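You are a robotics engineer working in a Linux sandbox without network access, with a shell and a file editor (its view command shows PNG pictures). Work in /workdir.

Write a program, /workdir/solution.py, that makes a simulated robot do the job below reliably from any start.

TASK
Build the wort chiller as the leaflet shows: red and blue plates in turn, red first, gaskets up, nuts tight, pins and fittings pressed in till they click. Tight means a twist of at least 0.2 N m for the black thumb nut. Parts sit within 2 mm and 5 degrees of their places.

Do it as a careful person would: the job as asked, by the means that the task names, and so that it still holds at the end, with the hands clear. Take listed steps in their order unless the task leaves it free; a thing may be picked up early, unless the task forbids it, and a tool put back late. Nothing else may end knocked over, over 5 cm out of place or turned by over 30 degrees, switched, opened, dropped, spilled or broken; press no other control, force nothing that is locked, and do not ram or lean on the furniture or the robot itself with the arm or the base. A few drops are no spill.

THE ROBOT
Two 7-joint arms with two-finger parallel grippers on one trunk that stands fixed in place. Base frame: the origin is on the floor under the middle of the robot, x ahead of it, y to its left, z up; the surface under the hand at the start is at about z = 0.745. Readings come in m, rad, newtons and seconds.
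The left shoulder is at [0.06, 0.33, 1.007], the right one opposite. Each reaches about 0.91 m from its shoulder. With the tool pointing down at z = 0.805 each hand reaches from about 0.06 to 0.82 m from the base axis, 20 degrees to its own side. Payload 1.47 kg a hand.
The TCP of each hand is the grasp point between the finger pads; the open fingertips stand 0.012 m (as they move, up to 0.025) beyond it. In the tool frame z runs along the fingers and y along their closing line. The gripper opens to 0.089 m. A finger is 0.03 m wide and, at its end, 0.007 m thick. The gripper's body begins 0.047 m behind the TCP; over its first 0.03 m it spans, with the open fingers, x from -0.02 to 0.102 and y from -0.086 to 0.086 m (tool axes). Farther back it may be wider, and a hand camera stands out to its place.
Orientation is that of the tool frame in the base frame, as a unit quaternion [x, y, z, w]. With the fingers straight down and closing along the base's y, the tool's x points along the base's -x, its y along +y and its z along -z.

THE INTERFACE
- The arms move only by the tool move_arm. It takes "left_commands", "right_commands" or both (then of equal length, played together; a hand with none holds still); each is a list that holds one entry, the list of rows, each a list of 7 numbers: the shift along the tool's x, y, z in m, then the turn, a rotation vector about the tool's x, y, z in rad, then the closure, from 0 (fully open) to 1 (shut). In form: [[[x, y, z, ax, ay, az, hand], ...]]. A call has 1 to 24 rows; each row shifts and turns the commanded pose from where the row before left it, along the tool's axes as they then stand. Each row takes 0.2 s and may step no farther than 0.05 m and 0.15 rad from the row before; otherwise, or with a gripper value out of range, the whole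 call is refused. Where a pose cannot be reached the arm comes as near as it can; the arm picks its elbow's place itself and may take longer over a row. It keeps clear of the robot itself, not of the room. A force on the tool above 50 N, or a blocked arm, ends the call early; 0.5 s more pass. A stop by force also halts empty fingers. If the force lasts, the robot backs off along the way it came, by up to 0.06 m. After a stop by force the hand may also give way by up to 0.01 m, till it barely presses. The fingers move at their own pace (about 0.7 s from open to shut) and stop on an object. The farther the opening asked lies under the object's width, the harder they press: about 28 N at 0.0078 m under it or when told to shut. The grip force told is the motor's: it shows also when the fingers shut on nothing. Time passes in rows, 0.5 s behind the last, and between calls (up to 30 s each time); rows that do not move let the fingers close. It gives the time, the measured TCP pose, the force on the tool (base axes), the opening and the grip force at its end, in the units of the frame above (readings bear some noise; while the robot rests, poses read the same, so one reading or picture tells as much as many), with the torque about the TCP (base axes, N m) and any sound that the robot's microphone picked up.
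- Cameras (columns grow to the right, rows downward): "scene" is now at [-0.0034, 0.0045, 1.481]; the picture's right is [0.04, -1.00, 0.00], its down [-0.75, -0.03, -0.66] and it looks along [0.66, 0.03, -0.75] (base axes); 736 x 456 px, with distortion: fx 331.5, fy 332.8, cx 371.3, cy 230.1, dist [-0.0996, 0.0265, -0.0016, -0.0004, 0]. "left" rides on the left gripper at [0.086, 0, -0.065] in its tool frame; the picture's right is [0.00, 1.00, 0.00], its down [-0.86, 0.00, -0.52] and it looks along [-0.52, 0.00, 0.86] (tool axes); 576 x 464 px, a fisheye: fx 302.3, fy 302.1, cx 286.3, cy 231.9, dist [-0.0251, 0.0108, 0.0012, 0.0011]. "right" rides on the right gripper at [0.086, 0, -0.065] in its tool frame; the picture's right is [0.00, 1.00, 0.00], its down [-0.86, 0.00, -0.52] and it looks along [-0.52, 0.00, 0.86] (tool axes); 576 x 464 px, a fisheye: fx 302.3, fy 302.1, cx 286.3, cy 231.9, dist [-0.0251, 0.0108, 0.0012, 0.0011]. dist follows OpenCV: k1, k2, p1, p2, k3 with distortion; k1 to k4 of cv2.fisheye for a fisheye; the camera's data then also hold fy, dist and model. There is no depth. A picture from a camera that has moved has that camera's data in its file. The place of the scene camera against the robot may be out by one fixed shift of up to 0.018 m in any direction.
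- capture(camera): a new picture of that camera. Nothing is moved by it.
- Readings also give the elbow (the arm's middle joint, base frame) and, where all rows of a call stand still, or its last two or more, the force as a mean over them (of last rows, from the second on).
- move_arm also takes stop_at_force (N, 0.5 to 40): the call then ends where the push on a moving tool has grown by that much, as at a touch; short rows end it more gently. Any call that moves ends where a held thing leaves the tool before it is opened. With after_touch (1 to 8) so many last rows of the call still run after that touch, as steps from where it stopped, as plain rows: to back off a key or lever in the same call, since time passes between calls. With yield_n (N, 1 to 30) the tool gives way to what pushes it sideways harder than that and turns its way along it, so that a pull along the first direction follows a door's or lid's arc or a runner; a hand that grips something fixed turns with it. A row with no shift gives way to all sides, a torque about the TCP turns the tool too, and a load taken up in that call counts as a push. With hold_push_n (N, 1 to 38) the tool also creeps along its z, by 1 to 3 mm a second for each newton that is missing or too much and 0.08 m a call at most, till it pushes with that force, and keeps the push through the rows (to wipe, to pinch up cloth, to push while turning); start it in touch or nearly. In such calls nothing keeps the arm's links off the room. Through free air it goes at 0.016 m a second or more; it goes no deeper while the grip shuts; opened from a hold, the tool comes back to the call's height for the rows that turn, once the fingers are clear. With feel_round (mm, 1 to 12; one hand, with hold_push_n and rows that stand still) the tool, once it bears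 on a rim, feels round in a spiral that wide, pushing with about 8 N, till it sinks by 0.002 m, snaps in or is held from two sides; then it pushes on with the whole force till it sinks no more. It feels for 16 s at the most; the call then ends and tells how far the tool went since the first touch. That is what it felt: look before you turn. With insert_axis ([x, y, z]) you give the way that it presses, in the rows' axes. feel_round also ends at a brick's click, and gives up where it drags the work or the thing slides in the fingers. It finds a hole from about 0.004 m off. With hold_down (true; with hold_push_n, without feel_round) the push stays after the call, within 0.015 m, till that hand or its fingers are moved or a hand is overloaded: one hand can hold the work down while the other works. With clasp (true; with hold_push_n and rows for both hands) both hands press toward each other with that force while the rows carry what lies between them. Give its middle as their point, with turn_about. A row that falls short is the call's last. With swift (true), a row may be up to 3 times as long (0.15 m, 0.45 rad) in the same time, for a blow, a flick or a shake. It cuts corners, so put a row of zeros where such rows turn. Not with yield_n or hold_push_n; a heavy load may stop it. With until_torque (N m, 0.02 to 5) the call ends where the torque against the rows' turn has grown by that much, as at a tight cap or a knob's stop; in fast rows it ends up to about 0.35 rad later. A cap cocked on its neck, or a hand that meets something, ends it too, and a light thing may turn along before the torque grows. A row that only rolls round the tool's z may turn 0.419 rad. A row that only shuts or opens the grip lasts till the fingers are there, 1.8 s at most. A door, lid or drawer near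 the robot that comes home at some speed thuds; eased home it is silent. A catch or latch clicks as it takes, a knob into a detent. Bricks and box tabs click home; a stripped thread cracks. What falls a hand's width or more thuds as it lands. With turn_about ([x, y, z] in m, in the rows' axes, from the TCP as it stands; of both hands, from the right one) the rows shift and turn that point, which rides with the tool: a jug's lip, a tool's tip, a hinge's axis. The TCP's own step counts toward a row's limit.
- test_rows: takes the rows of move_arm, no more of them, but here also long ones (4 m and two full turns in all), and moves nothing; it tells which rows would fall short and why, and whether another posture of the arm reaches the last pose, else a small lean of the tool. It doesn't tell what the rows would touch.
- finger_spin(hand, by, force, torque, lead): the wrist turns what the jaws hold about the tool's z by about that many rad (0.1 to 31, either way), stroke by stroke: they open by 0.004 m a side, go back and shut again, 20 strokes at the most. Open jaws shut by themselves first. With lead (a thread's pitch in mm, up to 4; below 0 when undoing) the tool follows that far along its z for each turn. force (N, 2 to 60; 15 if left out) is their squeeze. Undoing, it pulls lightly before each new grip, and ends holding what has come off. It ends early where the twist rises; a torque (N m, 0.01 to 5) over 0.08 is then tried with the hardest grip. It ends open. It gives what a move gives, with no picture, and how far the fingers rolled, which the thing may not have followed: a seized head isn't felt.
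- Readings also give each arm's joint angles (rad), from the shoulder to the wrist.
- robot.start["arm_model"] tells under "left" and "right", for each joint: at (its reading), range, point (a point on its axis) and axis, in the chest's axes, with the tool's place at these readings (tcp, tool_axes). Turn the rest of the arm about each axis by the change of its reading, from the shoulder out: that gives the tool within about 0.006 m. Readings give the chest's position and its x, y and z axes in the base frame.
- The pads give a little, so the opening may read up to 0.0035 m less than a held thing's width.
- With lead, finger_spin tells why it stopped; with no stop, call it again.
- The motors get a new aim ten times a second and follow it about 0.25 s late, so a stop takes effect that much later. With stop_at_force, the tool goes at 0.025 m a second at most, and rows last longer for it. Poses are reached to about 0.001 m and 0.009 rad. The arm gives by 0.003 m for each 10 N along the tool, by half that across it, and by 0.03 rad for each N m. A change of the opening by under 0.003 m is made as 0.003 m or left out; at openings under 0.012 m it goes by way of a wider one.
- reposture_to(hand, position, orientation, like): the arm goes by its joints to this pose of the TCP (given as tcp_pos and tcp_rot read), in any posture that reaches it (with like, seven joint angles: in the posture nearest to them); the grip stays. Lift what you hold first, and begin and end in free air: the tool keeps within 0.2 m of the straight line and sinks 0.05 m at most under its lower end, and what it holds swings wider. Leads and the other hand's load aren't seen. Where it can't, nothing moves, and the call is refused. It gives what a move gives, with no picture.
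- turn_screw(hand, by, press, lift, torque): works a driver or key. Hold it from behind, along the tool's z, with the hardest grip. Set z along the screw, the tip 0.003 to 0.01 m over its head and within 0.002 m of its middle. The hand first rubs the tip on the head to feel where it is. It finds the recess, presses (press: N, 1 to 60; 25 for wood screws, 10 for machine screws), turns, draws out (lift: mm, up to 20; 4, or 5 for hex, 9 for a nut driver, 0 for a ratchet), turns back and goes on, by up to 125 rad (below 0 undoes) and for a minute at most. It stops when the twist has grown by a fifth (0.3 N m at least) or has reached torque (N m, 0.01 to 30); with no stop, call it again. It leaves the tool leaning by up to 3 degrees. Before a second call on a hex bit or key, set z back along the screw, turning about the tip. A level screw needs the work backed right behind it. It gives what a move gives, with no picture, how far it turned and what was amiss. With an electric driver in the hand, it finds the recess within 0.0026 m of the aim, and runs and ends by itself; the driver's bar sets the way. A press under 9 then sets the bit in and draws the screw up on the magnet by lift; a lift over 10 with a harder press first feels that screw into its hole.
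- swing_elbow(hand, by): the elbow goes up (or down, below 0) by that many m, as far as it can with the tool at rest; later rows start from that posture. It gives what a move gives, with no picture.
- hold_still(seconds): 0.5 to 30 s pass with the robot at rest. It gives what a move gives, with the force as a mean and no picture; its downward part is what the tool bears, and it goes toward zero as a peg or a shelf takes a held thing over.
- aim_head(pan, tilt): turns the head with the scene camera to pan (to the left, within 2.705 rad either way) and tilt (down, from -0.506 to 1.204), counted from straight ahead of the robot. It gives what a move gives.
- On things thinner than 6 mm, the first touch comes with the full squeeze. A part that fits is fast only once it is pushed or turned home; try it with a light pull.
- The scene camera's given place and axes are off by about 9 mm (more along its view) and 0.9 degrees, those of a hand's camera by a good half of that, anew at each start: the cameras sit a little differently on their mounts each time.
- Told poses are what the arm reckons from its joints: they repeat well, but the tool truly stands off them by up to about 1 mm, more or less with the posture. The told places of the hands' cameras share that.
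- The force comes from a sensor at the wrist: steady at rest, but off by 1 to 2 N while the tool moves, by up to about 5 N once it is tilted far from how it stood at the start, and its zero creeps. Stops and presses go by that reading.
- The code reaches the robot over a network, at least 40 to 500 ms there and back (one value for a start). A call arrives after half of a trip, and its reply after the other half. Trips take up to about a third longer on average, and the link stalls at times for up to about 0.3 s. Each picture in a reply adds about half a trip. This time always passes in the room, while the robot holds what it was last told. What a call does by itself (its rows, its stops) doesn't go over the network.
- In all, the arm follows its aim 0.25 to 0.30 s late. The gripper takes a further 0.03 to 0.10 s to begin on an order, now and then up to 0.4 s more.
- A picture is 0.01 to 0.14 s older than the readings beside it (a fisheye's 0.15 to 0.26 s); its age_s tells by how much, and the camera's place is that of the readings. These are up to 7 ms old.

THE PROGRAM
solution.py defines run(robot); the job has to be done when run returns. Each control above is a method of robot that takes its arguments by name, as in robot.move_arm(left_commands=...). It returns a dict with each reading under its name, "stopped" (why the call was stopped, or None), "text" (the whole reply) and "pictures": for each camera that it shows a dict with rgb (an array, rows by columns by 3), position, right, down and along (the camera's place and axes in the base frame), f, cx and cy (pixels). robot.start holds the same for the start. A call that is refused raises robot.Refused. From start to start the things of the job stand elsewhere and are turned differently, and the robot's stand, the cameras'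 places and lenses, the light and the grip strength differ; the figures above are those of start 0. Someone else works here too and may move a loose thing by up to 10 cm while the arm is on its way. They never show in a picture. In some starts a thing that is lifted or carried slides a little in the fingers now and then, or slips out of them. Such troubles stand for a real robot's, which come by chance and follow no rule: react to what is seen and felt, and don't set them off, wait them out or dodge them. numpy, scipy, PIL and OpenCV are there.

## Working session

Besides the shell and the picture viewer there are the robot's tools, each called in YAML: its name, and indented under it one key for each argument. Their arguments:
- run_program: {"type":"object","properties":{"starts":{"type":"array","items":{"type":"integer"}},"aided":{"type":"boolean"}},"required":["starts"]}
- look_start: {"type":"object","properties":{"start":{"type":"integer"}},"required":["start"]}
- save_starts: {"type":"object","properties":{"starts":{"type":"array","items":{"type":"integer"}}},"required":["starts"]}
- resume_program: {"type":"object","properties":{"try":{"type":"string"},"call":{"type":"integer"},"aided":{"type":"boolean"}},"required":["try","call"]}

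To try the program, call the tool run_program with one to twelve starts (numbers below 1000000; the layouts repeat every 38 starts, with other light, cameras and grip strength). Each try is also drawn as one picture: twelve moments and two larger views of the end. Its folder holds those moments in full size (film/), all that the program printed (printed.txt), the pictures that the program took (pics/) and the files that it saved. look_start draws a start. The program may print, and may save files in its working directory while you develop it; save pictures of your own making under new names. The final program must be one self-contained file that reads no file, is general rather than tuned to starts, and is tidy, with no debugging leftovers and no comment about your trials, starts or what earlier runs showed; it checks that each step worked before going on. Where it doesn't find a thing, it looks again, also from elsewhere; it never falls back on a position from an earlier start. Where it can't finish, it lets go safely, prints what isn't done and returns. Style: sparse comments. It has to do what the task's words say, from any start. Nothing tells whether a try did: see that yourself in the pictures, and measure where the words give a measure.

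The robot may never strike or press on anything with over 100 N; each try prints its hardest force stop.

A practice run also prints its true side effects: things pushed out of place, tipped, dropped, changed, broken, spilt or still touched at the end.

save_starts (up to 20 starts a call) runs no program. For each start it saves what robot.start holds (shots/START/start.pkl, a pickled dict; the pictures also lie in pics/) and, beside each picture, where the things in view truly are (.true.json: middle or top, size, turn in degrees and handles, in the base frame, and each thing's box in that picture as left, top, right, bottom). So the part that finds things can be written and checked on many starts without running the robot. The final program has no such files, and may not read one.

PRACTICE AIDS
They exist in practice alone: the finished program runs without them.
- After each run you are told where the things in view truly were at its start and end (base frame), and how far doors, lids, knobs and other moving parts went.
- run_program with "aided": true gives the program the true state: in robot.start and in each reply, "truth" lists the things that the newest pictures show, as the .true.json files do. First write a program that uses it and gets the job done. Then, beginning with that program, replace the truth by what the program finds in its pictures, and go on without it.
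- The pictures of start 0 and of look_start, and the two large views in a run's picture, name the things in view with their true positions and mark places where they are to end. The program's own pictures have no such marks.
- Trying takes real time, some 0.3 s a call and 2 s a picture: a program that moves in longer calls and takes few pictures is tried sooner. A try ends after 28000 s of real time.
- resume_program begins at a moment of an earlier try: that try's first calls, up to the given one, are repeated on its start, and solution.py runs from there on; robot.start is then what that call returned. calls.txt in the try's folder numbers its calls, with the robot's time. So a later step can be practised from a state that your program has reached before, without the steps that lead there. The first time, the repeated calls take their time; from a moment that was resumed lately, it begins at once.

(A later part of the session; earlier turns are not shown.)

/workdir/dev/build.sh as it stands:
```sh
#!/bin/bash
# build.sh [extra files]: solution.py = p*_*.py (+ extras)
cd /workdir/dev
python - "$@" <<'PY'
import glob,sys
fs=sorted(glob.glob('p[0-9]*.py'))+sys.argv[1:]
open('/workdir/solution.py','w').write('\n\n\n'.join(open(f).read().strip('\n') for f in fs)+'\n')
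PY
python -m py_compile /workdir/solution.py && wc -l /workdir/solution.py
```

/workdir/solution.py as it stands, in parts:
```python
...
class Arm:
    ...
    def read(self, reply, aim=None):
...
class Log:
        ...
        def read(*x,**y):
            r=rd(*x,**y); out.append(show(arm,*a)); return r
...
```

```bash
cd /workdir/dev && cat p8_job.py p9_run.py; for f in y0 y2 y3 y6 y9; do echo "#### $f"; cat $f.py; done
```

```text
# ---------------------------------------------------------------- the job

PIN_TOP, NUT_GAP, ROLL, TIGHT = 68 * MM, 0.033, 2.85, 0.23
# where else to try a plate that rests on a pin: along, across (mm) and turned (rad)
NUDGES = [(0, 0, 0), (1.2, 0, 0), (-1.2, 0, 0), (0, 0, 0.016), (0, 0, -0.016), (0, 1.2, 0), (0, -1.2, 0)]


class Job(Hands):
    def fit_built(self, views, pose):
        """Fits what has been built so far as one body, from a pose of the base; tells whether it is there."""
        marks, before = [p for p in self.built if p.kind in ('base', 'cover')], self.base.pose
        self.move_built(flat(*pose.p[:2], TABLE_Z, pose.yaw))
        first, loads = self.base.pose, [a.load for a in self.arms if a.load]
        good = fit(views, marks, self.things + loads, (3, 3, 0.4, 0.1, 0.1, 2), (8, 4, 2.5, 2.5))
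        self.move_built(self.base.pose, first, marks)
        if good < 0.5:
            self.move_built(before)
        return good >= 0.5

    def find_base(self):
        """Looks for the base, or for what lies on top of it, round the place where it was."""
        before, views = self.base.pose, self.look_at(self.base.pose.p)
        top = [p for p in self.built if p.kind not in ROUND][-1]
        found = candidates(views, top.kind, Pose(before.p, self.table.R), (0.24, 0.24), 5, level=top.pose.p[2])
        poses = [before] + [part.pose for _, part in found]
        return any(self.fit_built(views, flat(*p.p, before.yaw + wrap(p.yaw - before.yaw, PI))) for p in poses)

    def locate(self, view):
        """Finds the base afresh, then the lean of each bare pin."""
        others = self.things + [a.load for a in self.arms if a.load]
        if sum(len(Trace(view, p, others)) for p in self.built if p.kind in ('base', 'cover')) < 30:
            return
        if not self.fit_built([view], self.base.pose):
            self.rise(self.active)
            if self.loaded:
                self.search(self.set_down(self.loaded))
            raise Trouble('the base has moved' if self.find_base() else 'the base is not where it was')
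        for pin in [p for p in self.built if p.kind == 'pin' and self.built[-1].kind in ('pin', 'red plate', 'blue plate')]:
            before, ray = pin.pose, pin.pose((0, 0, PIN_L)) - view.pose.p
            pivot = flat(*before((0, 0, 6 * MM)), np.arctan2(ray[1], ray[0]))
            end_on = norm(ray[:2]) < -0.5 * ray[2]
            if fit([view], [pin], others, (0.15, 0.15, 0, 2, 2 * end_on, 0), frame=pivot) < SURE or pin.pose.tilt > 0.06:
                pin.pose = before

    def move_built(self, pose, before=None, but=()):
        change = pose @ (before or self.base.pose).inv()
        for part in self.built:
            if part not in but:
                part.pose = change @ part.pose

    def measure_load(self, arm, view):
        """Finds how the load sits between the pads, also when it has slid down."""
        part = arm.load
        pads = flat(*view.tool((0, 0, 0.015)), heading(view.tool))
        cant = np.degrees(abs(arm.hold.R[1, 2]))
        sigma = (1.5, 0.3, 1, 0.4 + cant, 3, 2 if part.kind == 'cover' else 0.5)
        if part.kind in ROUND:
            sigma = (0.6, 0.3, 0.6, 0.3, 0.7, 0)
        best = (0.45, view.tool @ arm.hold)
        for z, pitch in [(0, 0), *product((-4 * MM, -8 * MM), (0, 0.08, -0.08))]:
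            part.pose = pads @ Pose(UP * z, exp_rot([0, pitch, 0])) @ pads.inv() @ view.tool @ arm.hold
            good = fit([view], [part], self.things, sigma, (5, 3, 2.5), pads)
            best = max(best, (good + 20 * z - 0.5 * abs(pitch), part.pose), key=lambda b: b[0])
            if best[0] > 0.75 or not (good or z):
                break
        part.pose, arm.hold = best[1], view.tool.inv() @ best[1]
        slide = arm.first_hold.inv() @ arm.hold
        by_the_rim = 'plate' in part.kind and arm.hold.inv()(UP * fingertip(arm.width))[2] > -MM
        if slide.tilt > 0.12 or norm(slide.p) > 9 * MM or by_the_rim and slide.p[2] < -2.2 * MM:
            arm.seat = None
            raise Trouble(f'the {part.kind} has slid in the hand')

    def over(self, arm, seat, height):
        return (upright(self.base.pose) @ seat).raised(height) @ arm.hold.inv()

    def viewpoint(self, arm, seat, height):
        """Where to hold the load, over its seat or a wide one somewhat off it, so that the base shows."""
        goal = self.over(arm, seat, height)
        if arm.load.kind in ROUND:
            return goal
        marks = self.base.pose([(x * i, y * j, z) for i, j in CORNERS for x, y, z in (
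            (STUD_X, STUD_Y, STUD_TOP), (0.1, 0.05, 0.025), (PIN_X - 4 * MM, 0, PIN_TOP + MM), (PIN_X, 0, PIN_TOP + MM))])
        axis, offsets = (1, (45, 60)) if arm.load.kind == 'cover' else (0, (24, 36, 48))
        options = [goal.shifted(self.base.pose.R[:, axis] * d * MM * k) for d in offsets for k in (1, -1)]
        options = [g for g in options if arm.posture(g) is not None and self.clearance(g(self.bulk(arm))) > 2.5 * MM]
        return max(options, default=goal, key=lambda g: arm.preview(g).shows(marks, [Part(arm.load.kind, g @ arm.hold)])
                   @ (0.1 / norm(marks - g(arm.mount.p))) - 20 * norm(g.p - goal.p))

    def sight(self, arm):
        view = arm.look()
        self.measure_load(arm, view)
        self.locate(view)

    def beside(self, arm, seat):
        return norm((arm.load.pose.p - self.base.pose(seat.p))[:2])

    def left_to_go(self, arm, seat):
        return arm.load.pose.p[2] - self.base.pose(seat.p)[2]

    def release(self, arm, seat, rise):
        """Lets go of a part on its seat, and looks whether it has stayed there."""
        part, height = arm.load, self.left_to_go(arm, seat)
        arm.load = None
        arm.grip(arm.width + 9 * MM)
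        arm.aim = arm.pose
        arm.move(arm.aim.raised(rise))
        view, place, others = arm.look(), self.base.pose @ seat, list(self.things)
        part.pose, part.home = place, arm.clicked
        self.built.append(part)
        if part.kind in ROUND:
            there = arm.clicked or any(fit([view], [Part(part.kind, place.raised(z))], others, (1, 1, 2, 0.5, 0.5, 0)) > 0.3
                                       for z in (0, height / 2, height))
        else:
            good = fit([view], [part], others, (2, 2, 2, 0.7, 0.7, 1.5))
            there = good > 0.5 and abs(part.pose.p[2] - place.p[2]) < 2.8 * MM and part.pose.tilt < 0.03
        if not there:
            self.forget(part)
            raise Lost(f'the {part.kind} does not sit in its place', place.p)
        self.locate(view)

    def stack(self, kind, level):
        """Lays a plate or the cover over the pins."""
        seat = flat(0, 0, BASE_H + level * PLATE_H)
        if not (arm := self.fetch(kind, seat)):
            return
        seat = arm.seat
        clear = STUD_TOP - seat.p[2]
        entry, enough = (clear, 4 * MM) if kind == 'cover' else (PIN_TOP - seat.p[2], 9.5 * MM)
        self.travel(arm, self.viewpoint(arm, seat, clear + 0.022))
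        self.sight(arm)
        for x, y, turn in NUDGES:
            near = self.viewpoint(arm, seat, entry + 7 * MM)
            if not arm.move(Pose((*near.p[:2], arm.aim.p[2]), near.R), near, stop_at_force=5):
                raise Trouble(f'the {kind} met something over the base')
            self.sight(arm)
            a, b = self.base.pose.inv()([p.pose((0, 0, PIN_L)) for p in self.built if p.kind == 'pin'])
            tips = Pose() if kind == 'cover' else flat(*(a + b)[:2] / 2, 0, (a - b)[1] / (a - b)[0])
            aim = flat(x * MM, y * MM, 0, turn) @ tips @ seat
            arm.move(self.over(arm, aim, entry + 7 * MM))
            arm.settle(self.over(arm, aim, entry + 3 * MM))
            error = arm.aim.p - self.over(arm, aim, entry + 3 * MM).p + 0.5 * MM * arm.inward
            if arm.lower(8 * MM, 3, step=1.5 * MM):
                arm.move(self.over(arm, aim if kind == 'cover' else seat, -4 * MM).shifted(error), stop_at_force=4.5)
            if self.left_to_go(arm, seat) < enough:
                break
            if not arm.move(arm.aim.raised(entry + 7 * MM - self.left_to_go(arm, seat)), stop_at_force=6):
                break
        else:
            arm.seat = None
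            raise Trouble(f'the {kind} does not go over the pins')
        self.release(arm, seat, 0.035 + clear)

    def enter_hole(self, arm, seat, force):
        """Lowers a small part till it has gone in, or over, by a few millimetres."""
        kind = arm.load.kind
        clear, taken = np.array(ENTRIES[family(kind)]) * MM
        for _ in range(3):
            self.travel(arm, self.viewpoint(arm, seat, clear + 0.026))
            self.sight(arm)
            arm.settle(self.over(arm, seat, clear + 4 * MM))
            arm.lower(clear + 6 * MM, force, yield_n=1.5)
            if self.left_to_go(arm, seat) > taken - MM and not arm.clicked:
                arm.read(arm.send([[0] * 6 + [arm.closure]], hold_push_n=8, feel_round=4,
                                  insert_axis=(-arm.pose.R[2]).tolist()))
            if self.left_to_go(arm, seat) < taken and self.beside(arm, seat) < 4 * MM or arm.clicked:
                return
            arm.move(arm.aim.raised(clear + 0.015 - self.left_to_go(arm, seat)))
        arm.seat = None
        raise Trouble(f'the {kind} does not find its place')

    def press_in(self, kind, seat):
        if arm := self.fetch(kind, seat):
            self.enter_hole(arm, arm.seat, 5)
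            arm.press(15, self.left_to_go(arm, seat) + 1.5 * MM)
            if kind == 'pin' and arm.clicked:
                arm.settle(self.over(arm, arm.seat, self.left_to_go(arm, seat)))
            self.release(arm, arm.seat, 0.05)
        part = self.seated(kind, seat)
        if not part.home:
            self.push(part)

    def push(self, part):
        """Presses on a part's top with the shut fingers till it clicks, or is as far down as it goes."""
        arm, touch = self.poke(part, [part.pose(UP * part.top)], 0.015 if part.kind == 'thermometer' else 4 * MM)
        if arm is None:
            raise Hopeless(f'no hand can press the {part.kind} home')
        self.travel(arm, self.aloft(arm, touch.raised(0.02)))
        arm.grip(0)
        arm.settle(touch.raised(0.018))
        arm.clicked = False
        arm.lower(0.02, 4)
        force = arm.press(38, arm.pose.p[2] - touch.p[2] + 3 * MM)
        height = arm.pose.p[2] - touch.p[2]
        arm.move(touch.raised(0.03))
        if not (arm.clicked or force > 30 and abs(height) < MM):
            self.forget(part)
            raise Lost(f'the {part.kind} has not clicked', part.middle)

    def put_nut(self, seat):
        if arm := self.fetch('nut', seat):
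            self.enter_hole(arm, arm.seat, 4)
            self.release(arm, arm.seat, 0.045)

    def stance(self, foot):
        """An arm, and the lean, with which the wrist can roll round and round over a nut."""
        for lean in np.radians([0, 2, 4, 6, 9]):
            for arm in sorted(self.arms, key=lambda a: norm(a.shoulder - foot) + 0.02 * (a is not self.active)):
                R = pointing(arm.bearing(foot), lean)
                q = arm.posture(Pose(foot + UP * 0.1 - R[:, 2] * fingertip(0.024), R))
                if q is not None:
                    return arm, R, lean
        raise Trouble('a nut is out of reach')

    def tighten(self, corner):
        """Makes a nut tight; tells whether it was loose."""
        stud = flat(corner[0] * STUD_X, corner[1] * STUD_Y, STACK_TOP + COVER_H)
        nut = min(self.known('nut'), key=lambda p: norm(p.pose.p - self.base.pose(stud.p)))
        arm, R, lean = self.stance(self.base.pose(stud.p))
        place = lambda: Pose(self.base.pose(stud.p) + UP * (4.5 * MM + 0.024 * lean) - R[:, 2] * fingertip(0.024)
                             + R[:, 0] * 7 * MM * lean, R)
        self.travel(arm, place().raised(0.045))
        arm.grip(NUT_GAP)
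        self.locate(arm.look())
        arm.settle(place().raised(0.022))
        if not arm.move(place(), stop_at_force=5):
            raise Trouble('the fingers do not go round a nut')
        loose = self.screw(arm, place().p[2])
        arm.grip(NUT_GAP)
        arm.aim = arm.pose
        arm.move(arm.aim.raised(0.045))
        view = arm.look()
        nut.pose = self.base.pose @ stud
        self.locate(view)
        good = fit([view], [nut], self.things, (0.7, 0.7, 3, 0.5, 0.5, 0))
        if good < 0.4 or nut.pose.p[2] - self.base.pose(stud.p)[2] > 2.5 * MM:
            raise Trouble('a nut is not down on the cover')
        return loose

    def screw(self, arm, height):
        """Strokes of the wrist, till the nut resists right from the start of one; each ends turning forward."""
        for stroke in range(11):
            sunk = height - arm.pose.p[2]
            arm.roll(arm.sign * arm.q[6] - ROLL, NUT_GAP, 0.6 * sunk * (abs(sunk) > 1.2 * MM))
            arm.roll(2 * ROLL, 0, until_torque=TIGHT)
            if arm.stopped:
                turned = ROLL - arm.sign * arm.q[6]
                arm.roll(0.8 if turned < 1 else 2 * ROLL - turned, 0)
                if turned < 1:
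                    return stroke > 0
        raise Trouble('a nut does not get tight')

    def tighten_all(self):
        """Goes round crosswise till all four nuts are tight at once."""
        firm = 0
        for corner in CORNERS * 4:
            firm = 1 if self.attempt(partial(self.tighten, corner)) else firm + 1
            if firm == 4:
                return
        raise Trouble('the nuts do not stay tight')

    def recover(self, trouble):
        """Gets the hand clear, and finds what has been lost."""
        arm = self.active
        if arm and arm.load:
            self.rise(arm)
        elif arm:
            self.let_go(arm)
        if isinstance(trouble, Lost):
            self.search(trouble.place)
            if self.lacking():
                self.sweep_again(0)

    def attempt(self, step):
        trouble = None
        for _ in range(7):
            try:
                if trouble:
                    self.recover(trouble)
                return step()
            except Hopeless:
                raise
            except (Trouble, self.robot.Refused) as latest:
                print(f'Setback: {latest}.')
                if self.loaded and str(latest) == str(trouble):
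                    self.loaded.seat = None
                trouble = latest
        raise Hopeless(str(trouble))

    def withdraw(self, arm):
        """Sets down what a hand still holds, and takes the arm away."""
        with suppress(Trouble):
            if arm.load:
                self.rise(arm)
                self.set_down(arm)
        with suppress(Trouble):
            if arm.load:
                arm.lower(0.25, 4)
        if self.desk and arm is self.active:
            self.let_go(arm)
            self.swing(arm, self.parking(arm))

    def steps(self):
        yield 'finding the parts', self.survey
        for seat in SEATS['pin']:
            yield 'a guide pin', partial(self.press_in, 'pin', seat)
        for level in range(8):
            yield f'plate {level + 1}', partial(self.stack, ('red plate', 'blue plate')[level % 2], level)
        yield 'the cover', partial(self.stack, 'cover', 8)
        for seat in SEATS['nut']:
            yield 'putting on a nut', partial(self.put_nut, seat)
        yield 'tightening the nuts', self.tighten_all
        for kind in ('red fitting', 'blue fitting', 'thermometer'):
            for seat in SEATS[kind]:
                yield f'a {kind}', partial(self.press_in, kind, seat)
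def run(robot):
    job = Job(robot)
    steps = list(job.steps())
    for k, (name, step) in enumerate(steps):
        try:
            job.attempt(step)
        except Exception as trouble:
            print(f'Stopped: {trouble}. Not done: ' + ', '.join(name for name, _ in steps[k:]) + '.')
            break
    else:
        print('The chiller is built.')
    job.withdraw(job.loaded or job.active or job.arms[0])
#### y0
import pickle, time, traceback
np.set_printoptions(precision=4, suppress=True, linewidth=200)
SHOTS=[]
import builtins
def log(*a,**k):
    with open('log.txt','a') as f: builtins.print(*a,file=f)
_view=Arm.view
def _v(s,reply):
    v=_view(s,reply); d=dict(v.data); d.pop('rgb')
    d.update(png=cv2.imencode('.png',v.data['rgb'])[1],tcp=v.tool.p,gap=v.gap,side=s.side,n=getattr(s.robot,'n',0),mount=(s.mount.p,s.mount.R),truth=reply.get('truth'),name=STAGE[0])
    v.shot=len(SHOTS); SHOTS.append(d)
    with open('shots.pkl','ab') as f: pickle.dump(d,f)
    return v
Arm.view=_v
STAGE=['']; T0=time.time(); CAP=100
class Overtime(Exception): pass
class Log:
    def __init__(s,r): s.r=r; s.start=r.start; s.Refused=r.Refused; s.n=0; s.t=0
    def __getattr__(s,name):
        def f(**k):
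            t0=time.time()
            if t0-T0>CAP*60: raise Overtime()
            try: r=getattr(s.r,name)(**k)
            except s.Refused as e: log('   REFUSED',name,e); raise
            s.n+=1; s.t=r.get('time_s',s.t); open('times.txt','a').write('%d %s real %.1f sim %.1f %s\n'%(s.n,name,time.time()-t0,s.t,STAGE[0]))
            extra=[l for l in r['text'].split('\n') if l.strip() and not l.startswith(('left_','right_','time_s','chest','head pan')) and 'joints allow' not in l and not l.startswith('stops so far')]
            if name!='capture' and (extra or r.get('stopped')): log('   #%d'%s.n,name,'>>',' | '.join(extra).replace('the force on the tool changed by as much as was asked; the commanded pose now lies on the row\'s line, as far along as the tool got','FORCE')[:300])
            return r
        return f
#### y2
_fit=fit
def fit(views, parts, others, sigma, reaches=(7, 4, 2.5), frame=None):
    a=parts[0].pose; g=_fit(views,parts,others,sigma,reaches,frame); b=parts[0].pose
    if not QUIET[0]: log('   fit %s%s v%s q%.2f p%s d%s dyaw%.1f tilt%.1f'%(parts[0].kind,'+'*(len(parts)>1),[getattr(v,'shot',-1) for v in views],g,b.p,((b.p-a.p)*1e3).round(1),np.degrees(wrap(b.yaw-a.yaw)),np.degrees(b.tilt)))
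    return g
QUIET=[False]
def spy(cls,name,after):
    old=getattr(cls,name)
    def f(s,*a,**k):
        r=old(s,*a,**k)
        try: after(s,r,*a,**k)
        except Exception as e: log('   spy error',name,repr(e))
        return r
    setattr(cls,name,f)
def before(cls,name,pre):
    old=getattr(cls,name)
    def f(s,*a,**k):
        try: pre(s,*a,**k)
        except Exception as e: log('   spy error',name,repr(e))
        return old(s,*a,**k)
    setattr(cls,name,f)
def quiet(cls,name):
    old=getattr(cls,name)
    def f(s,*a,**k):
        q=QUIET[0]; QUIET[0]=True
        try: return old(s,*a,**k)
        finally: QUIET[0]=q
    setattr(cls,name,f)
for _n in ('sweep','recheck','search'): quiet(Store,_n)
_pin_down=pin_down
def pin_down(views,starts,known):
    r=_pin_down(views,starts,known); log('     cand %s sup %.0f q%.2f mid %s tilt %.0f'%(r[2].kind,r[0],r[1],r[2].middle.round(3),np.degrees(r[2].pose.tilt))); return r
before(Store,'search',lambda s,around: log('   search',np.round(around,3),s.lacking(),'shot',len(SHOTS),'call',s.robot.n))
before(Store,'sweep_again',lambda s,t: log('   sweep_again',t,s.lacking(),'shot',len(SHOTS),'call',s.robot.n))
spy(Store,'enter',lambda s,r,p: log('   enter',p.kind,p.pose.p,'yaw',round(np.degrees(p.pose.yaw)),'tilt',round(np.degrees(p.pose.tilt)),'stray'*p.stray) if STAGE[0]!='0 finding the parts' or p.stray else 0)
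spy(Store,'confirm',lambda s,r,v,p: r or log('   LOST',p.kind,p.pose.p,[x.shot for x in v]))
def _style(h): return 'lean %.0f cant %.0f p%s'%(np.degrees(np.arctan2(np.hypot(h.R[0,2],h.R[1,2]),-h.R[2,2])),np.degrees(np.arcsin(h.R[2,1])),(h.p*1e3).round(0))
before(Hands,'pick',lambda s,arm,part,hold,seat=None: log('   pick',arm.side,part.kind,part.pose.p,_style(hold),'seat' if seat else 'SHIFT'))
spy(Hands,'plan',lambda s,r,*a: r or log('   no plan'))
spy(Hands,'shift',lambda s,r,p: log('   shift',p.kind,r))
spy(Hands,'drag',lambda s,r,p: log('   drag',p.kind,r))
spy(Hands,'set_down',lambda s,r,a: log('   set down at',r))
spy(Arm,'lower',lambda s,r,d,f,**k: log('   lower %g: left %s F%s gap %.1f'%(f,'%.1f'%((s.load.pose.p[2]-JOB[0].base.pose.p[2]-SEAT[0])*1e3) if s.load else s.pose.p,s.force,s.gap*1e3)))
before(Arm,'read',lambda s,reply,aim=None: setattr(s,'twist',float(np.array(reply[s.side+'_moment'])[2])))
spy(Arm,'roll',lambda s,r,by,gap,*a,**k: log('   roll %.2f: q7 %.2f p%s F%s tw %.2f gap %.1f'%(by,s.q[6],s.pose.p,s.force,s.twist,s.gap*1e3)) if gap==0 else 0)
spy(Hands,'take',lambda s,r,arm,*a: log('   take',r,'gap %.1f F%s'%(arm.gap*1e3,arm.force)))
before(Hands,'fetch',lambda s,kind,seat: SEAT.__setitem__(0,seat.p[2]))
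def traced(cls,name,show):
    old=getattr(cls,name)
    def f(s,*a,**k):
        arm=s if isinstance(s,Arm) else a[0]; out=[]; rd=arm.read
        def read(*x,**y):
            r=rd(*x,**y); out.append(show(arm,*a)); return r
        arm.read=read
        try: return old(s,*a,**k)
        finally: del arm.read; log('   %s:'%name,' '.join(out))
    setattr(cls,name,f)
traced(Arm,'press',lambda a,*x: '%.1f(%.0f,%.0f,%.1f)%s'%((a.pose.p[2]-.745)*1e3,*a.force,'*'*a.clicked))
spy(Job,'tighten',lambda s,r,c: log('   tightened',c,r,'t %.0f'%s.robot.t))
quiet(Job,'measure_load')
spy(Job,'measure_load',lambda s,r,a,v: log('   load: slide',((a.first_hold.inv()@a.hold).p*1e3).round(1),'tilt %.1f'%np.degrees((a.first_hold.inv()@a.hold).tilt)))
before(Job,'release',lambda s,arm,seat,rise: log('   release: off %s F%s'%(((arm.load.pose.p-s.base.pose(seat.p))*1e3).round(1),arm.force)))
def _trouble(s,t): log('   TROUBLE',repr(t),'at',s.active and s.active.pose.p,'call',s.robot.n); print(STAGE[0],'|',t)
before(Job,'recover',_trouble)
JOB=[None]; SEAT=[0]
def save(job,k):
    d=dict(k=k,desk=job.desk,loose=job.loose,built=job.built,fixed=job.fixed,active=job.active and job.active.side,arms={a.side:(a.mount,a.closure,a.load,a.hold,a.width,a.seat) for a in job.arms})
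    class P(pickle.Pickler):
        def persistent_id(s,o):
            if isinstance(o,Pose): return ('pose',pickle.dumps((o.p,o.R)))
            if isinstance(o,Part): return ('part',pickle.dumps((o.kind,o.pose.p,o.pose.R,o.level,o.stray)))
    with open('state_%d.pkl'%k,'wb') as f: P(f).dump(d)
def load(job,path):
    class U(pickle.Unpickler):
        def persistent_load(s,i):
            a=pickle.loads(i[1])
            if i[0]=='pose': return Pose(*a)
            p=Part(a[0],Pose(*a[1:3])); p.level,p.stray=a[3:]; return p
    d=U(open(path,'rb')).load()
    job.desk,job.loose,job.built,job.fixed=d['desk'],d['loose'],d['built'],d['fixed']; job.arms=[a for a in job.arms if a.side in d['arms']]
    for a in job.arms: a.mount,a.closure,a.load,a.hold,a.width,a.seat=d['arms'][a.side]
    job.active=next((a for a in job.arms if a.side==d['active']),None)
    return d['k']
#### y3
LAST=22
SKIP=()
def run(robot):
    robot=Log(robot); job=JOB[0]=Job(robot); steps=list(job.steps())
    for k in range(LAST):
        name,step=steps[k]; STAGE[0]='%d %s'%(k,name); log('==',STAGE[0],'call',robot.n,'t %.0f'%robot.t)
        if k in SKIP: continue
        try: job.attempt(step)
        except Exception as e: log(traceback.format_exc()); print(STAGE[0],'STOP',repr(e)); break
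        save(job,k+1)
    else: print('ALL DONE t %.0f'%robot.t)
    job.withdraw(job.loaded or job.active or job.arms[0])
#### y6
# own drops in the real sequence: the fingers are opened for a moment
INJECT={}
_getattr=Log.__getattr__
def _ga(s,name):
    f=_getattr(s,name)
    def g(**k):
        job=JOB[0]; arm=job and job.loaded; step=int(STAGE[0].split()[0]) if STAGE[0][:1].isdigit() else -1
        if not hasattr(Log,'rng'): Log.rng=np.random.default_rng(int(s.start['pictures']['scene']['rgb'].sum()%100000))
        how=INJECT.get(step)
        if arm and how is not None and arm.seat and (name=='reposture_to' and how<=1 or name=='move_arm' and how>1 and k.get('stop_at_force')):
            del INJECT[step]
            if name=='reposture_to':
                end=Pose(k['position'],Rotation.from_quat(k['orientation']).as_matrix()); q=arm.q+how*(np.array(k['like'])-arm.q); t=arm.kin.forward(q)[0]
                if how>0.02: f(hand=arm.side,position=t.p.tolist(),orientation=Rotation.from_matrix(t.R).as_quat().tolist(),like=q.tolist())
            m=_getattr(s,'move_arm'); m(**{arm.side+'_commands':[[[0]*6+[1-(arm.width+0.005)/FULL_GAP]]]}); log('   DROP',arm.load.kind,'f %.2f'%how,'call',s.n)
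            return m(**{arm.side+'_commands':[[[0]*6+[1]]]})
        return f(**k)
    return g
Log.__getattr__=_ga
_run=run
def run(robot):
    rng=np.random.default_rng(int(robot.start['pictures']['scene']['rgb'].sum()%100000))
    for k in WHERE(rng): INJECT[int(k)]=float(rng.choice([0,rng.uniform(.1,.9),rng.uniform(.1,.9),rng.uniform(.5,.9),1,2]))
    log('inject',INJECT); _run(robot)
WHERE=lambda rng: [rng.choice([1,2]),*rng.choice(range(3,11),4,replace=False),11]
#### y9
# own drops of small parts in the real sequence; goes on after a failed step
SKIP=(16,); CAP=85
WHERE=lambda rng: [*rng.choice(range(12,16),2,replace=False),*rng.choice(range(17,21),2,replace=False),21]
def _run(robot):
    robot=Log(robot); job=JOB[0]=Job(robot); steps=list(job.steps())
    for k in range(LAST):
        name,step=steps[k]; STAGE[0]='%d %s'%(k,name); log('==',STAGE[0],'call',robot.n,'t %.0f'%robot.t)
        if k in SKIP: continue
        try: job.attempt(step)
        except Overtime: print(STAGE[0],'OVERTIME'); return
        except Exception as e:
            log(traceback.format_exc()); print(STAGE[0],'STOP',repr(e))
            if k<12: break
            if job.loaded: job.withdraw(job.loaded)
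            for p in [p for p in job.loose if p.stray]: job.forget(p); job.fixed.append(Part('junk',p.pose,p.shape))
            for kind in STOCK: STOCK[kind]=len(job.known(kind))
        save(job,k+1)
    else: print('ALL DONE t %.0f'%robot.t)
    job.withdraw(job.loaded or job.active or job.arms[0])
```

```bash
cd /workdir && for d in runs/0{18,19,20,21,22,23,24,25,26}_*; do [ -f $d/log.txt ] || continue; inj=$(grep -c "DROP" $d/log.txt); echo "$d inj=$inj :: $(grep TROUBLE $d/log.txt | sed 's/ at .*//; s/.*TROUBLE //' | sort | uniq -c | tr '\n' ';' | tr -s ' ')"; done; grep -h "roll" runs/026_start401/log.txt | tail -12; python -c "import pyflakes" ; python -c "import vulture"
```

```text
runs/018_start114 inj=0 ::  1 def rec(s,t): log(' TROUBLE',repr(t),'at',s.active.pose.p); print(STAGE[0],repr(t)); return _rec(s,t); 1 Trouble('a nut does not get tight');
runs/018_start123 inj=0 ::  1 def rec(s,t): log(' TROUBLE',repr(t),'at',s.active.pose.p); print(STAGE[0],repr(t)); return _rec(s,t); 1 Trouble('a nut does not get tight');
runs/018_start132 inj=0 ::  1 def rec(s,t): log(' TROUBLE',repr(t),'at',s.active.pose.p); print(STAGE[0],repr(t)); return _rec(s,t); 1 Slipped('the pin slipped out of the hand');
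runs/018_start143 inj=0 ::  1 def rec(s,t): log(' TROUBLE',repr(t),'at',s.active.pose.p); print(STAGE[0],repr(t)); return _rec(s,t); 1 Trouble('a nut does not get tight');
runs/019_start155 inj=0 ::  1 Loose('the blue plate has slid in the hand'); 1 Loose('the red plate has slid in the hand'); 1 Slipped('the red plate slipped out of the hand');
runs/019_start163 inj=0 ::  1 Loose('the blue plate has slid in the hand'); 4 Loose('the red fitting has slid in the hand');
runs/019_start170 inj=0 ::  1 def rec(s,t): log(' TROUBLE',repr(t),'at',s.active.pose.p); print(STAGE[0],repr(t)); return _rec(s,t); 1 Loose('the red plate has slid in the hand'); 1 Slipped('the red plate slipped out of the hand');
runs/019_start177 inj=0 ::  1 def rec(s,t): log(' TROUBLE',repr(t),'at',s.active.pose.p); print(STAGE[0],repr(t)); return _rec(s,t); 1 Loose('the blue plate has slid in the hand'); 1 Slipped('the red fitting slipped out of the hand'); 1 Slipped('the red plate slipped out of the hand');
runs/020_start190 inj=11 :: 
runs/020_start197 inj=12 :: 
runs/020_start204 inj=13 :: 
runs/020_start211 inj=7 :: 
runs/020_start218 inj=8 ::  1 Loose('the blue plate has slid in the hand');
runs/020_start225 inj=11 :: 
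runs/020_start232 inj=10 :: 
runs/020_start239 inj=12 :: 
runs/021_start12 inj=0 ::  1 Lost('the blue fitting slipped out of the hand'); 1 Trouble('the left arm has no free way back'); 5 Trouble('the left arm has no free way');
runs/021_start13 inj=0 :: 
runs/021_start16 inj=0 :: 
runs/021_start19 inj=0 :: 
runs/022_start22 inj=6 ::  1 Lost('the blue fitting slipped out of the hand'); 3 Lost('the nut slipped out of the hand'); 1 Lost('the pin slipped out of the hand'); 1 Lost('the red fitting slipped out of the hand'); 1 Lost('the thermometer slipped out of the hand'); 1 Trouble('a nut could not be picked up'); 5 Trouble('the left arm has no free way');
runs/022_start23 inj=6 ::  1 Lost('the blue fitting slipped out of the hand'); 2 Lost('the nut slipped out of the hand'); 1 Lost('the pin slipped out of the hand'); 1 Lost('the red fitting slipped out of the hand'); 1 Lost('the thermometer slipped out of the hand'); 3 Trouble('a blue fitting could not be picked up'); 1 Trouble('a nut could not be picked up'); 5 Trouble('a red fitting could not be picked up');
runs/022_start24 inj=6 ::  1 Lost('the blue fitting slipped out of the hand'); 2 Lost('the nut slipped out of the hand'); 1 Lost('the pin slipped out of the hand'); 1 Lost('the red fitting slipped out of the hand'); 1 Lost('the thermometer slipped out of the hand'); 1 Trouble('a thermometer could not be picked up');
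runs/022_start26 inj=6 ::  1 Lost('the blue fitting slipped out of the hand'); 2 Lost('the nut slipped out of the hand'); 1 Lost('the pin slipped out of the hand'); 1 Lost('the red fitting slipped out of the hand'); 1 Lost('the thermometer slipped out of the hand'); 4 Trouble('a blue fitting could not be picked up'); 5 Trouble('a red fitting could not be picked up'); 5 Trouble('the left arm has no free way');
runs/023_start27 inj=6 ::  2 Lost('the blue plate slipped out of the hand'); 1 Lost('the cover slipped out of the hand'); 1 Lost('the pin slipped out of the hand'); 2 Lost('the red plate slipped out of the hand');
runs/023_start30 inj=6 ::  3 Lost('the blue plate slipped out of the hand'); 1 Lost('the cover slipped out of the hand'); 1 Lost('the pin slipped out of the hand'); 1 Lost('the red plate slipped out of the hand');
runs/023_start32 inj=1 ::  1 Lost('the pin slipped out of the hand');
runs/023_start34 inj=6 ::  3 Lost('the blue plate slipped out of the hand'); 1 Lost('the cover slipped out of the hand'); 1 Lost('the red plate slipped out of the hand');
runs/024_start37 inj=0 ::  1 Lost('the red plate slipped out of the hand');
runs/024_start50 inj=0 :: 
runs/024_start51 inj=0 ::  1 Lost('the blue plate slipped out of the hand');
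runs/024_start87 inj=0 ::  6 Trouble('the base is not where it was');
runs/025_start37 inj=0 :: 
runs/025_start50 inj=0 :: 
runs/025_start51 inj=0 :: 
runs/025_start87 inj=0 :: 
runs/026_start384 inj=0 ::  1 Lost('the blue plate slipped out of the hand');
runs/026_start391 inj=0 ::  1 Lost('the blue plate slipped out of the hand'); 1 Trouble('the blue plate has slid in the hand');
runs/026_start398 inj=0 :: 
runs/026_start401 inj=0 ::  1 Lost('the blue plate slipped out of the hand'); 1 Lost('the red plate slipped out of the hand');
   roll 5.70: q7 2.85 p[ 0.581  -0.0838  0.8414] F[-0.7 -1.8  0.2] tw 0.01 gap 23.2
   roll 5.70: q7 2.85 p[ 0.5809 -0.0842  0.8412] F[-0.5 -1.3 -0.1] tw -0.03 gap 23.2
   roll 5.70: q7 -0.45 p[ 0.5813 -0.0838  0.8424] F[-1.9  0.3  0.8] tw -0.18 gap 23.2
   roll 3.29: q7 2.62 p[ 0.5817 -0.0833  0.8424] F[-0.2  0.8  0. ] tw 0.14 gap 23.5
   roll 5.70: q7 -2.40 p[ 0.5817 -0.084   0.8426] F[-1.5  1.   0.3] tw -0.26 gap 23.2
   roll 0.80: q7 -1.68 p[ 0.582  -0.0846  0.8424] F[-2.  -1.9  1.8] tw 0.22 gap 23.5
   roll 5.70: q7 2.34 p[0.5751 0.0816 0.841 ] F[-0.9 -0.2  0.6] tw -0.19 gap 23.2
   roll 0.80: q7 1.61 p[0.5752 0.0818 0.8409] F[-0.7 -0.7  0.7] tw 0.16 gap 24.0
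   roll 5.70: q7 -2.34 p[ 0.6489 -0.0813  0.8415] F[-0.4  0.8  0. ] tw -0.14 gap 23.2
   roll 0.80: q7 -1.62 p[ 0.6489 -0.0807  0.8414] F[1.4 3.  0.2] tw 0.19 gap 23.5
   roll 5.70: q7 2.60 p[0.6434 0.0836 0.8406] F[ 1.3 -0.7  0.9] tw -0.25 gap 23.2
   roll 0.80: q7 1.88 p[0.6432 0.0844 0.8403] F[ 0.2 -0.5  1. ] tw 0.26 gap 24.0Traceback (most recent call last):
  File "<string>", line 1, in <module>
    import pyflakes
ModuleNotFoundError: No module named 'pyflakes'
Traceback (most recent call last):
  File "<string>", line 1, in <module>
    import vulture
ModuleNotFoundError: No module named 'vulture'
```

```bash
cd /workdir/dev; cat /workdir/runs/026_start401/printed.txt | head -60
```

```text
5 plate 3 | the red plate slipped out of the hand
10 plate 8 | the blue plate slipped out of the hand
ALL DONE t 1545
```

```bash
cd /workdir/dev && ./build.sh && python - <<'E'
import ast,re,collections
src=open('/workdir/solution.py').read(); t=ast.parse(src)
words=collections.Counter(re.findall(r'[A-Za-z_]\w*',src))
defs=set()
for n in ast.walk(t):
    if isinstance(n,(ast.FunctionDef,ast.ClassDef)): defs.add(n.name)
    if isinstance(n,ast.Name) and isinstance(n.ctx,ast.Store): defs.add(n.id)
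    if isinstance(n,ast.Attribute) and isinstance(n.ctx,ast.Store): defs.add(n.attr)
    if isinstance(n,ast.alias): defs.add(n.asname or n.name)
    if isinstance(n,ast.arg): defs.add(n.arg)
print('once:',[d for d in defs if words[d]==1])
loads={n.attr for n in ast.walk(t) if isinstance(n,ast.Attribute) and isinstance(n.ctx,ast.Load)}
print('attrs never read:',{n.attr for n in ast.walk(t) if isinstance(n,ast.Attribute) and isinstance(n.ctx,ast.Store)}-loads)
for f in ast.walk(t):
    if isinstance(f,ast.FunctionDef):
        st={n.id for n in ast.walk(f) if isinstance(n,ast.Name) and isinstance(n.ctx,ast.Store)}|{a.arg for a in f.args.args}
        ld={n.id for n in ast.walk(f) if isinstance(n,ast.Name) and isinstance(n.ctx,ast.Load)}
        u=st-ld-{'_','self'}
        if u: print('unused in',f.name,u)
L=[(len(l),i+1) for i,l in enumerate(src.split('\n')) if len(l)>120]
print(len(L),sorted(L)[::-1][:70])
print([l for l in src.split('\n') if '#' in l])
E
```

```text
1925 /workdir/solution.py
once: ['__call__', 'RACK_H', '__matmul__', 'FITTING_H', 'run', '__len__', 'HOLDER_H']
attrs never read: {'data'}
28 [(134, 663), (131, 185), (130, 1142), (129, 1318), (129, 699), (127, 993), (125, 1525), (125, 231), (124, 1708), (124, 1635), (124, 741), (124, 693), (124, 651), (124, 567), (124, 564), (124, 559), (123, 1102), (123, 850), (122, 1679), (122, 1342), (122, 736), (122, 657), (122, 193), (121, 1639), (121, 1522), (121, 1509), (121, 1000), (121, 881)]
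['        return Pose(self(other.p), 1.5 * R - 0.5 * R @ R.T @ R)  # keeps the axes square', '# ---------------------------------------------------------------- the parts, as boxes and cylinders', '# where the small, round parts go, in the frame of the base', '# ---------------------------------------------------------------- pictures and edge fits', '# ---------------------------------------------------------------- searching for things', '# kind: height of its foot over the table, height of the face looked at (mm), turns to try (degrees), cues', '# ---------------------------------------------------------------- searching for a part that may lie any way', '# the tilts (degrees) at which the small parts come to rest', '        if cue == STEEL:  # steel only stands out against the bare table', '# ---------------------------------------------------------------- the arms', 'STRETCH = 0.644  # shoulder to wrist, with the elbow still a little bent', '# ---------------------------------------------------------------- the table and the ways over it', '# ---------------------------------------------------------------- keeping track of the parts', '# heights over the seat at which a small part is still clear, and at which it has surely been taken (mm)', '# the quality of a fit, or else the support, that shows a fallen part', '# ---------------------------------------------------------------- taking parts, and setting them down', "# width in the grip, opening on the way there, height of the fingertips over the part's foot (mm)", '# the tilts (degrees) at which a part may be set down, if not just upright', "        if part.kind == 'cover':  # held lengthwise it hides most of the base", '# ---------------------------------------------------------------- the job', '# where else to try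 a plate that rests on a pin: along, across (mm) and turned (rad)']
```

```bash
cd /workdir && awk 'length>120 {print FILENAME":"FNR": "$0}' dev/p[0-9]*.py; cat dev/ed.py; grep -n "\.data" dev/*.py | head -20
```

```text
dev/p2_model.py:102:     return [Solid(colour, 0, 0, 0.4, 19.6, 8.5), Solid(CHROME, 0, 0, 19.6, 34.5, 4.2), hole(0, 0, 34.5, 2.3), hole(0, 0, 0.4, 5.2)]
dev/p2_model.py:110:     'thermometer': [Solid(STEEL, 0, 0, 0, 10.2, 15.5), Solid(WHITE, 0, 0, 10.2, 10.4, 15), Solid(STEEL, 0, 0, -22, 0, 2)],
dev/p2_model.py:148:                   Solid(HAND, 0, k * (y + 16), z - 46, z - 32, 18, 10), Solid(HAND, 0, k * (y + 17), z - 58, z - 46, 20, 17),
dev/p3b_search.py:29:         value = (cv2.morphologyEx(grey, cv2.MORPH_GRADIENT, np.ones((3, 3))) / (grey + 20) - 0.1) / 0.15 - 4 * np.abs(r - b)
dev/p3b_search.py:34:         value = (0.8 - light / (cv2.morphologyEx(light, cv2.MORPH_CLOSE, np.ones((19, 19))) + 1)) / 0.25 - 4 * np.abs(r - b)
dev/p3b_search.py:37:                  WOOD: np.minimum(g - b, 2 * (g - b) - 0.7 * (r - g)) - 0.1, BRASS: g - b - np.abs(r - g) - 0.1}[cue] / 0.15
dev/p3c_hunt.py:20:         marks.setdefault(solid.material, []).extend(np.linspace(-along, along, int(norm(along) / 0.008) + 3) + solid.centre)
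dev/p3c_hunt.py:26:     masked = [Part(p.kind, p.pose, shape) for p in known if (shape := [s for s in p.shape if cue in (s.material, STEEL)])]
dev/p3c_hunt.py:32:             shown *= bare(view.pose.p + rays * (TABLE_Z - view.pose.p[2]) / np.minimum(rays[:, 2:], -MM), -0.012).reshape(shown.shape)
dev/p3c_hunt.py:62:     p = points.reshape(-1, 3)[rng.choice(len(odds), n, p=odds / odds.sum())] - (R @ rng.choice(local, n)[..., None])[..., 0]
dev/p3c_hunt.py:68:         Rs = Rotation.from_rotvec((0.15 * size * rng.normal(size=ps.shape)).reshape(-1, 3)).as_matrix().reshape(16, -1, 3, 3) @ R
dev/p3c_hunt.py:105:     """The fit of a part, from several starts, that most of the pictures' edges speak for; as (support, quality, part)."""
dev/p3c_hunt.py:110:         return (good - 0.4) * sum(len(Trace(view, part, known)) for view in views) * (1 if part.tilted else 1.1), good, part
dev/p4_motion.py:98:         return self.kin.solve(goal, [self.sign * -bearing, 0.4, 0, 1.6, 0, 1.0, self.sign * wrap(heading(goal) - bearing)])
dev/p4_motion.py:129:         rows = [[0] * 6] + [[*(rise * self.pose.R[2]), 0, 0, 0]] * bool(rise) + [[0, 0, 0, 0, 0, by / n]] * n + [[0] * 6]
dev/p5_bench.py:62:         return q is not None and min(self.room(goal(self.bulk(arm))).min(), self.room(arm.kin.links(q)[1]).min() - 0.05) > 0.01
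dev/p5_bench.py:69:             gaps.append(min(self.room(points).min(), self.clearance(links, radius=0.055), self.clearance(points) + 0.008,
dev/p6_stock.py:37:                   for score, p in candidates(views, kind, self.table @ flat(-0.09, 0, 0), (0.21, 0.53), 4) if score > 0.35]
dev/p6_stock.py:77:             found.sort(key=lambda p: -sum(refit(nearest(views, p), Part(k, p.pose @ s), []) for k in SOCKETS for s in SOCKETS[k]))
dev/p7_hands.py:37:         return [(4 * abs(lean) + (lean < 0) + 25 * abs(cant) + abs(along) / 15 + 0.5 * ease, (lean, cant, along * MM, ease * MM))
dev/p7_hands.py:61:     for height, turn, lean in product((low, high) if high > low + 0.012 else (low,), turns, np.radians([0, 15, -12, 30])):
dev/p7_hands.py:228:         options = [(drop + 15 * round(place.tilt, 2), place.raised(drop * MM)) for place in places for drop in (0, 4, 8)]
dev/p7_hands.py:241:         holds = [(drawback + 5 * abs((part.pose @ hold).R[2, 1]), hold) for drawback, style in styles(part, turning=True)
dev/p7_hands.py:244:         options = [(drawback + self.takes(arm, part, [hold])[0], arm, hold) for arm in self.arms for drawback, hold in holds]
dev/p8_job.py:38:         for pin in [p for p in self.built if p.kind == 'pin' and self.built[-1].kind in ('pin', 'red plate', 'blue plate')]:
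dev/p8_job.py:42:             if fit([view], [pin], others, (0.15, 0.15, 0, 2, 2 * end_on, 0), frame=pivot) < SURE or pin.pose.tilt > 0.06:
dev/p8_job.py:82:             (STUD_X, STUD_Y, STUD_TOP), (0.1, 0.05, 0.025), (PIN_X - 4 * MM, 0, PIN_TOP + MM), (PIN_X, 0, PIN_TOP + MM))])
dev/p8_job.py:111:             there = arm.clicked or any(fit([view], [Part(part.kind, place.raised(z))], others, (1, 1, 2, 0.5, 0.5, 0)) > 0.3
def sub(f,a,b):
    s=open(f).read(); assert s.count(a)==1,(f,a,s.count(a)); open(f,'w').write(s.replace(a,b))
def redo(f,name,text):
    """replace method/function `name` in file f"""
    import re
    s=open(f).read(); m=re.search(r'^( *)def %s\('%name,s,re.M); ind=len(m.group(1))
    n=re.search(r'\n+(?= {0,%d}\S)'%ind,s[m.end():]); end=m.end()+n.start() if n else len(s.rstrip('\n'))
    open(f,'w').write(s[:m.start()]+text.strip('\n')+s[end:])
dev/calib_test.py:6:    im=cv2.resize(np.ascontiguousarray(view.data['rgb']),None,fx=scale,fy=scale,interpolation=cv2.INTER_CUBIC)
dev/drops.py:24:        im=np.pad((255*(v.data['rgb']/255.)**.8).astype(np.uint8),((half,half),(half,half),(0,0))); return im[u[1]:u[1]+2*half,u[0]:u[0]+2*half]
dev/dv.py:8:    im=cv2.resize((255*(view.data['rgb']/255.)**gamma).astype(np.uint8),None,fx=scale,fy=scale,interpolation=cv2.INTER_CUBIC)
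dev/p3_vision.py:24:        self.data, self.tool, self.mount, self.gap = data, tool or Pose(), mount or told_pose(data), gap
dev/t24.py:9:        u=v.project(v.tool((0,0,0.012))).astype(int); im=(255*(v.data['rgb']/255.)**0.7).astype(np.uint8)[u[1]-80:u[1]+60,u[0]-70:u[0]+70]
dev/t28.py:7:    im=cv2.remap(v.data['rgb'],v.project(P).astype(np.float32),None,cv2.INTER_CUBIC); im=(255*(im/255.)**.75).astype(np.uint8)
dev/t32.py:8:        im=(255*(cv2.remap(v.data['rgb'],v.project(P).astype(np.float32),None,cv2.INTER_CUBIC)/255.)**.8).astype(np.uint8); im[::20,::20]=(0,255,0); im[220,::3]=im[::3,400]=(0,255,0); T.append(im)
dev/t34.py:17:        views=[View(v.data,Pose(v.tool.p,v.tool.R),Pose(v.mount.p,v.mount.R),v.gap) for v in c['views']]; J.look_at=lambda p: views
dev/t35.py:5:    views=[View(v.data,Pose(v.tool.p,v.tool.R),Pose(v.mount.p,v.mount.R),v.gap) for v in c['views']]; return c,J,views
dev/t41.py:7:        views=[View(v.data,Pose(v.tool.p,v.tool.R),Pose(v.mount.p,v.mount.R),v.gap) for v in c['views']]; J.look_at=lambda p: views
dev/x0.py:24:    v=a.look(); SHOTS.append(dict(v.data,tcp=v.tool.p,gap=v.gap,side=a.side,name=name)); pickle.dump(SHOTS,open('shots.pkl','wb')); return v
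dev/y0.py:9:    v=_view(s,reply); d=dict(v.data); d.pop('rgb')
dev/y0.py:10:    d.update(png=cv2.imencode('.png',v.data['rgb'])[1],tcp=v.tool.p,gap=v.gap,side=s.side,n=getattr(s.robot,'n',0),mount=(s.mount.p,s.mount.R),truth=reply.get('truth'),name=STAGE[0])
```

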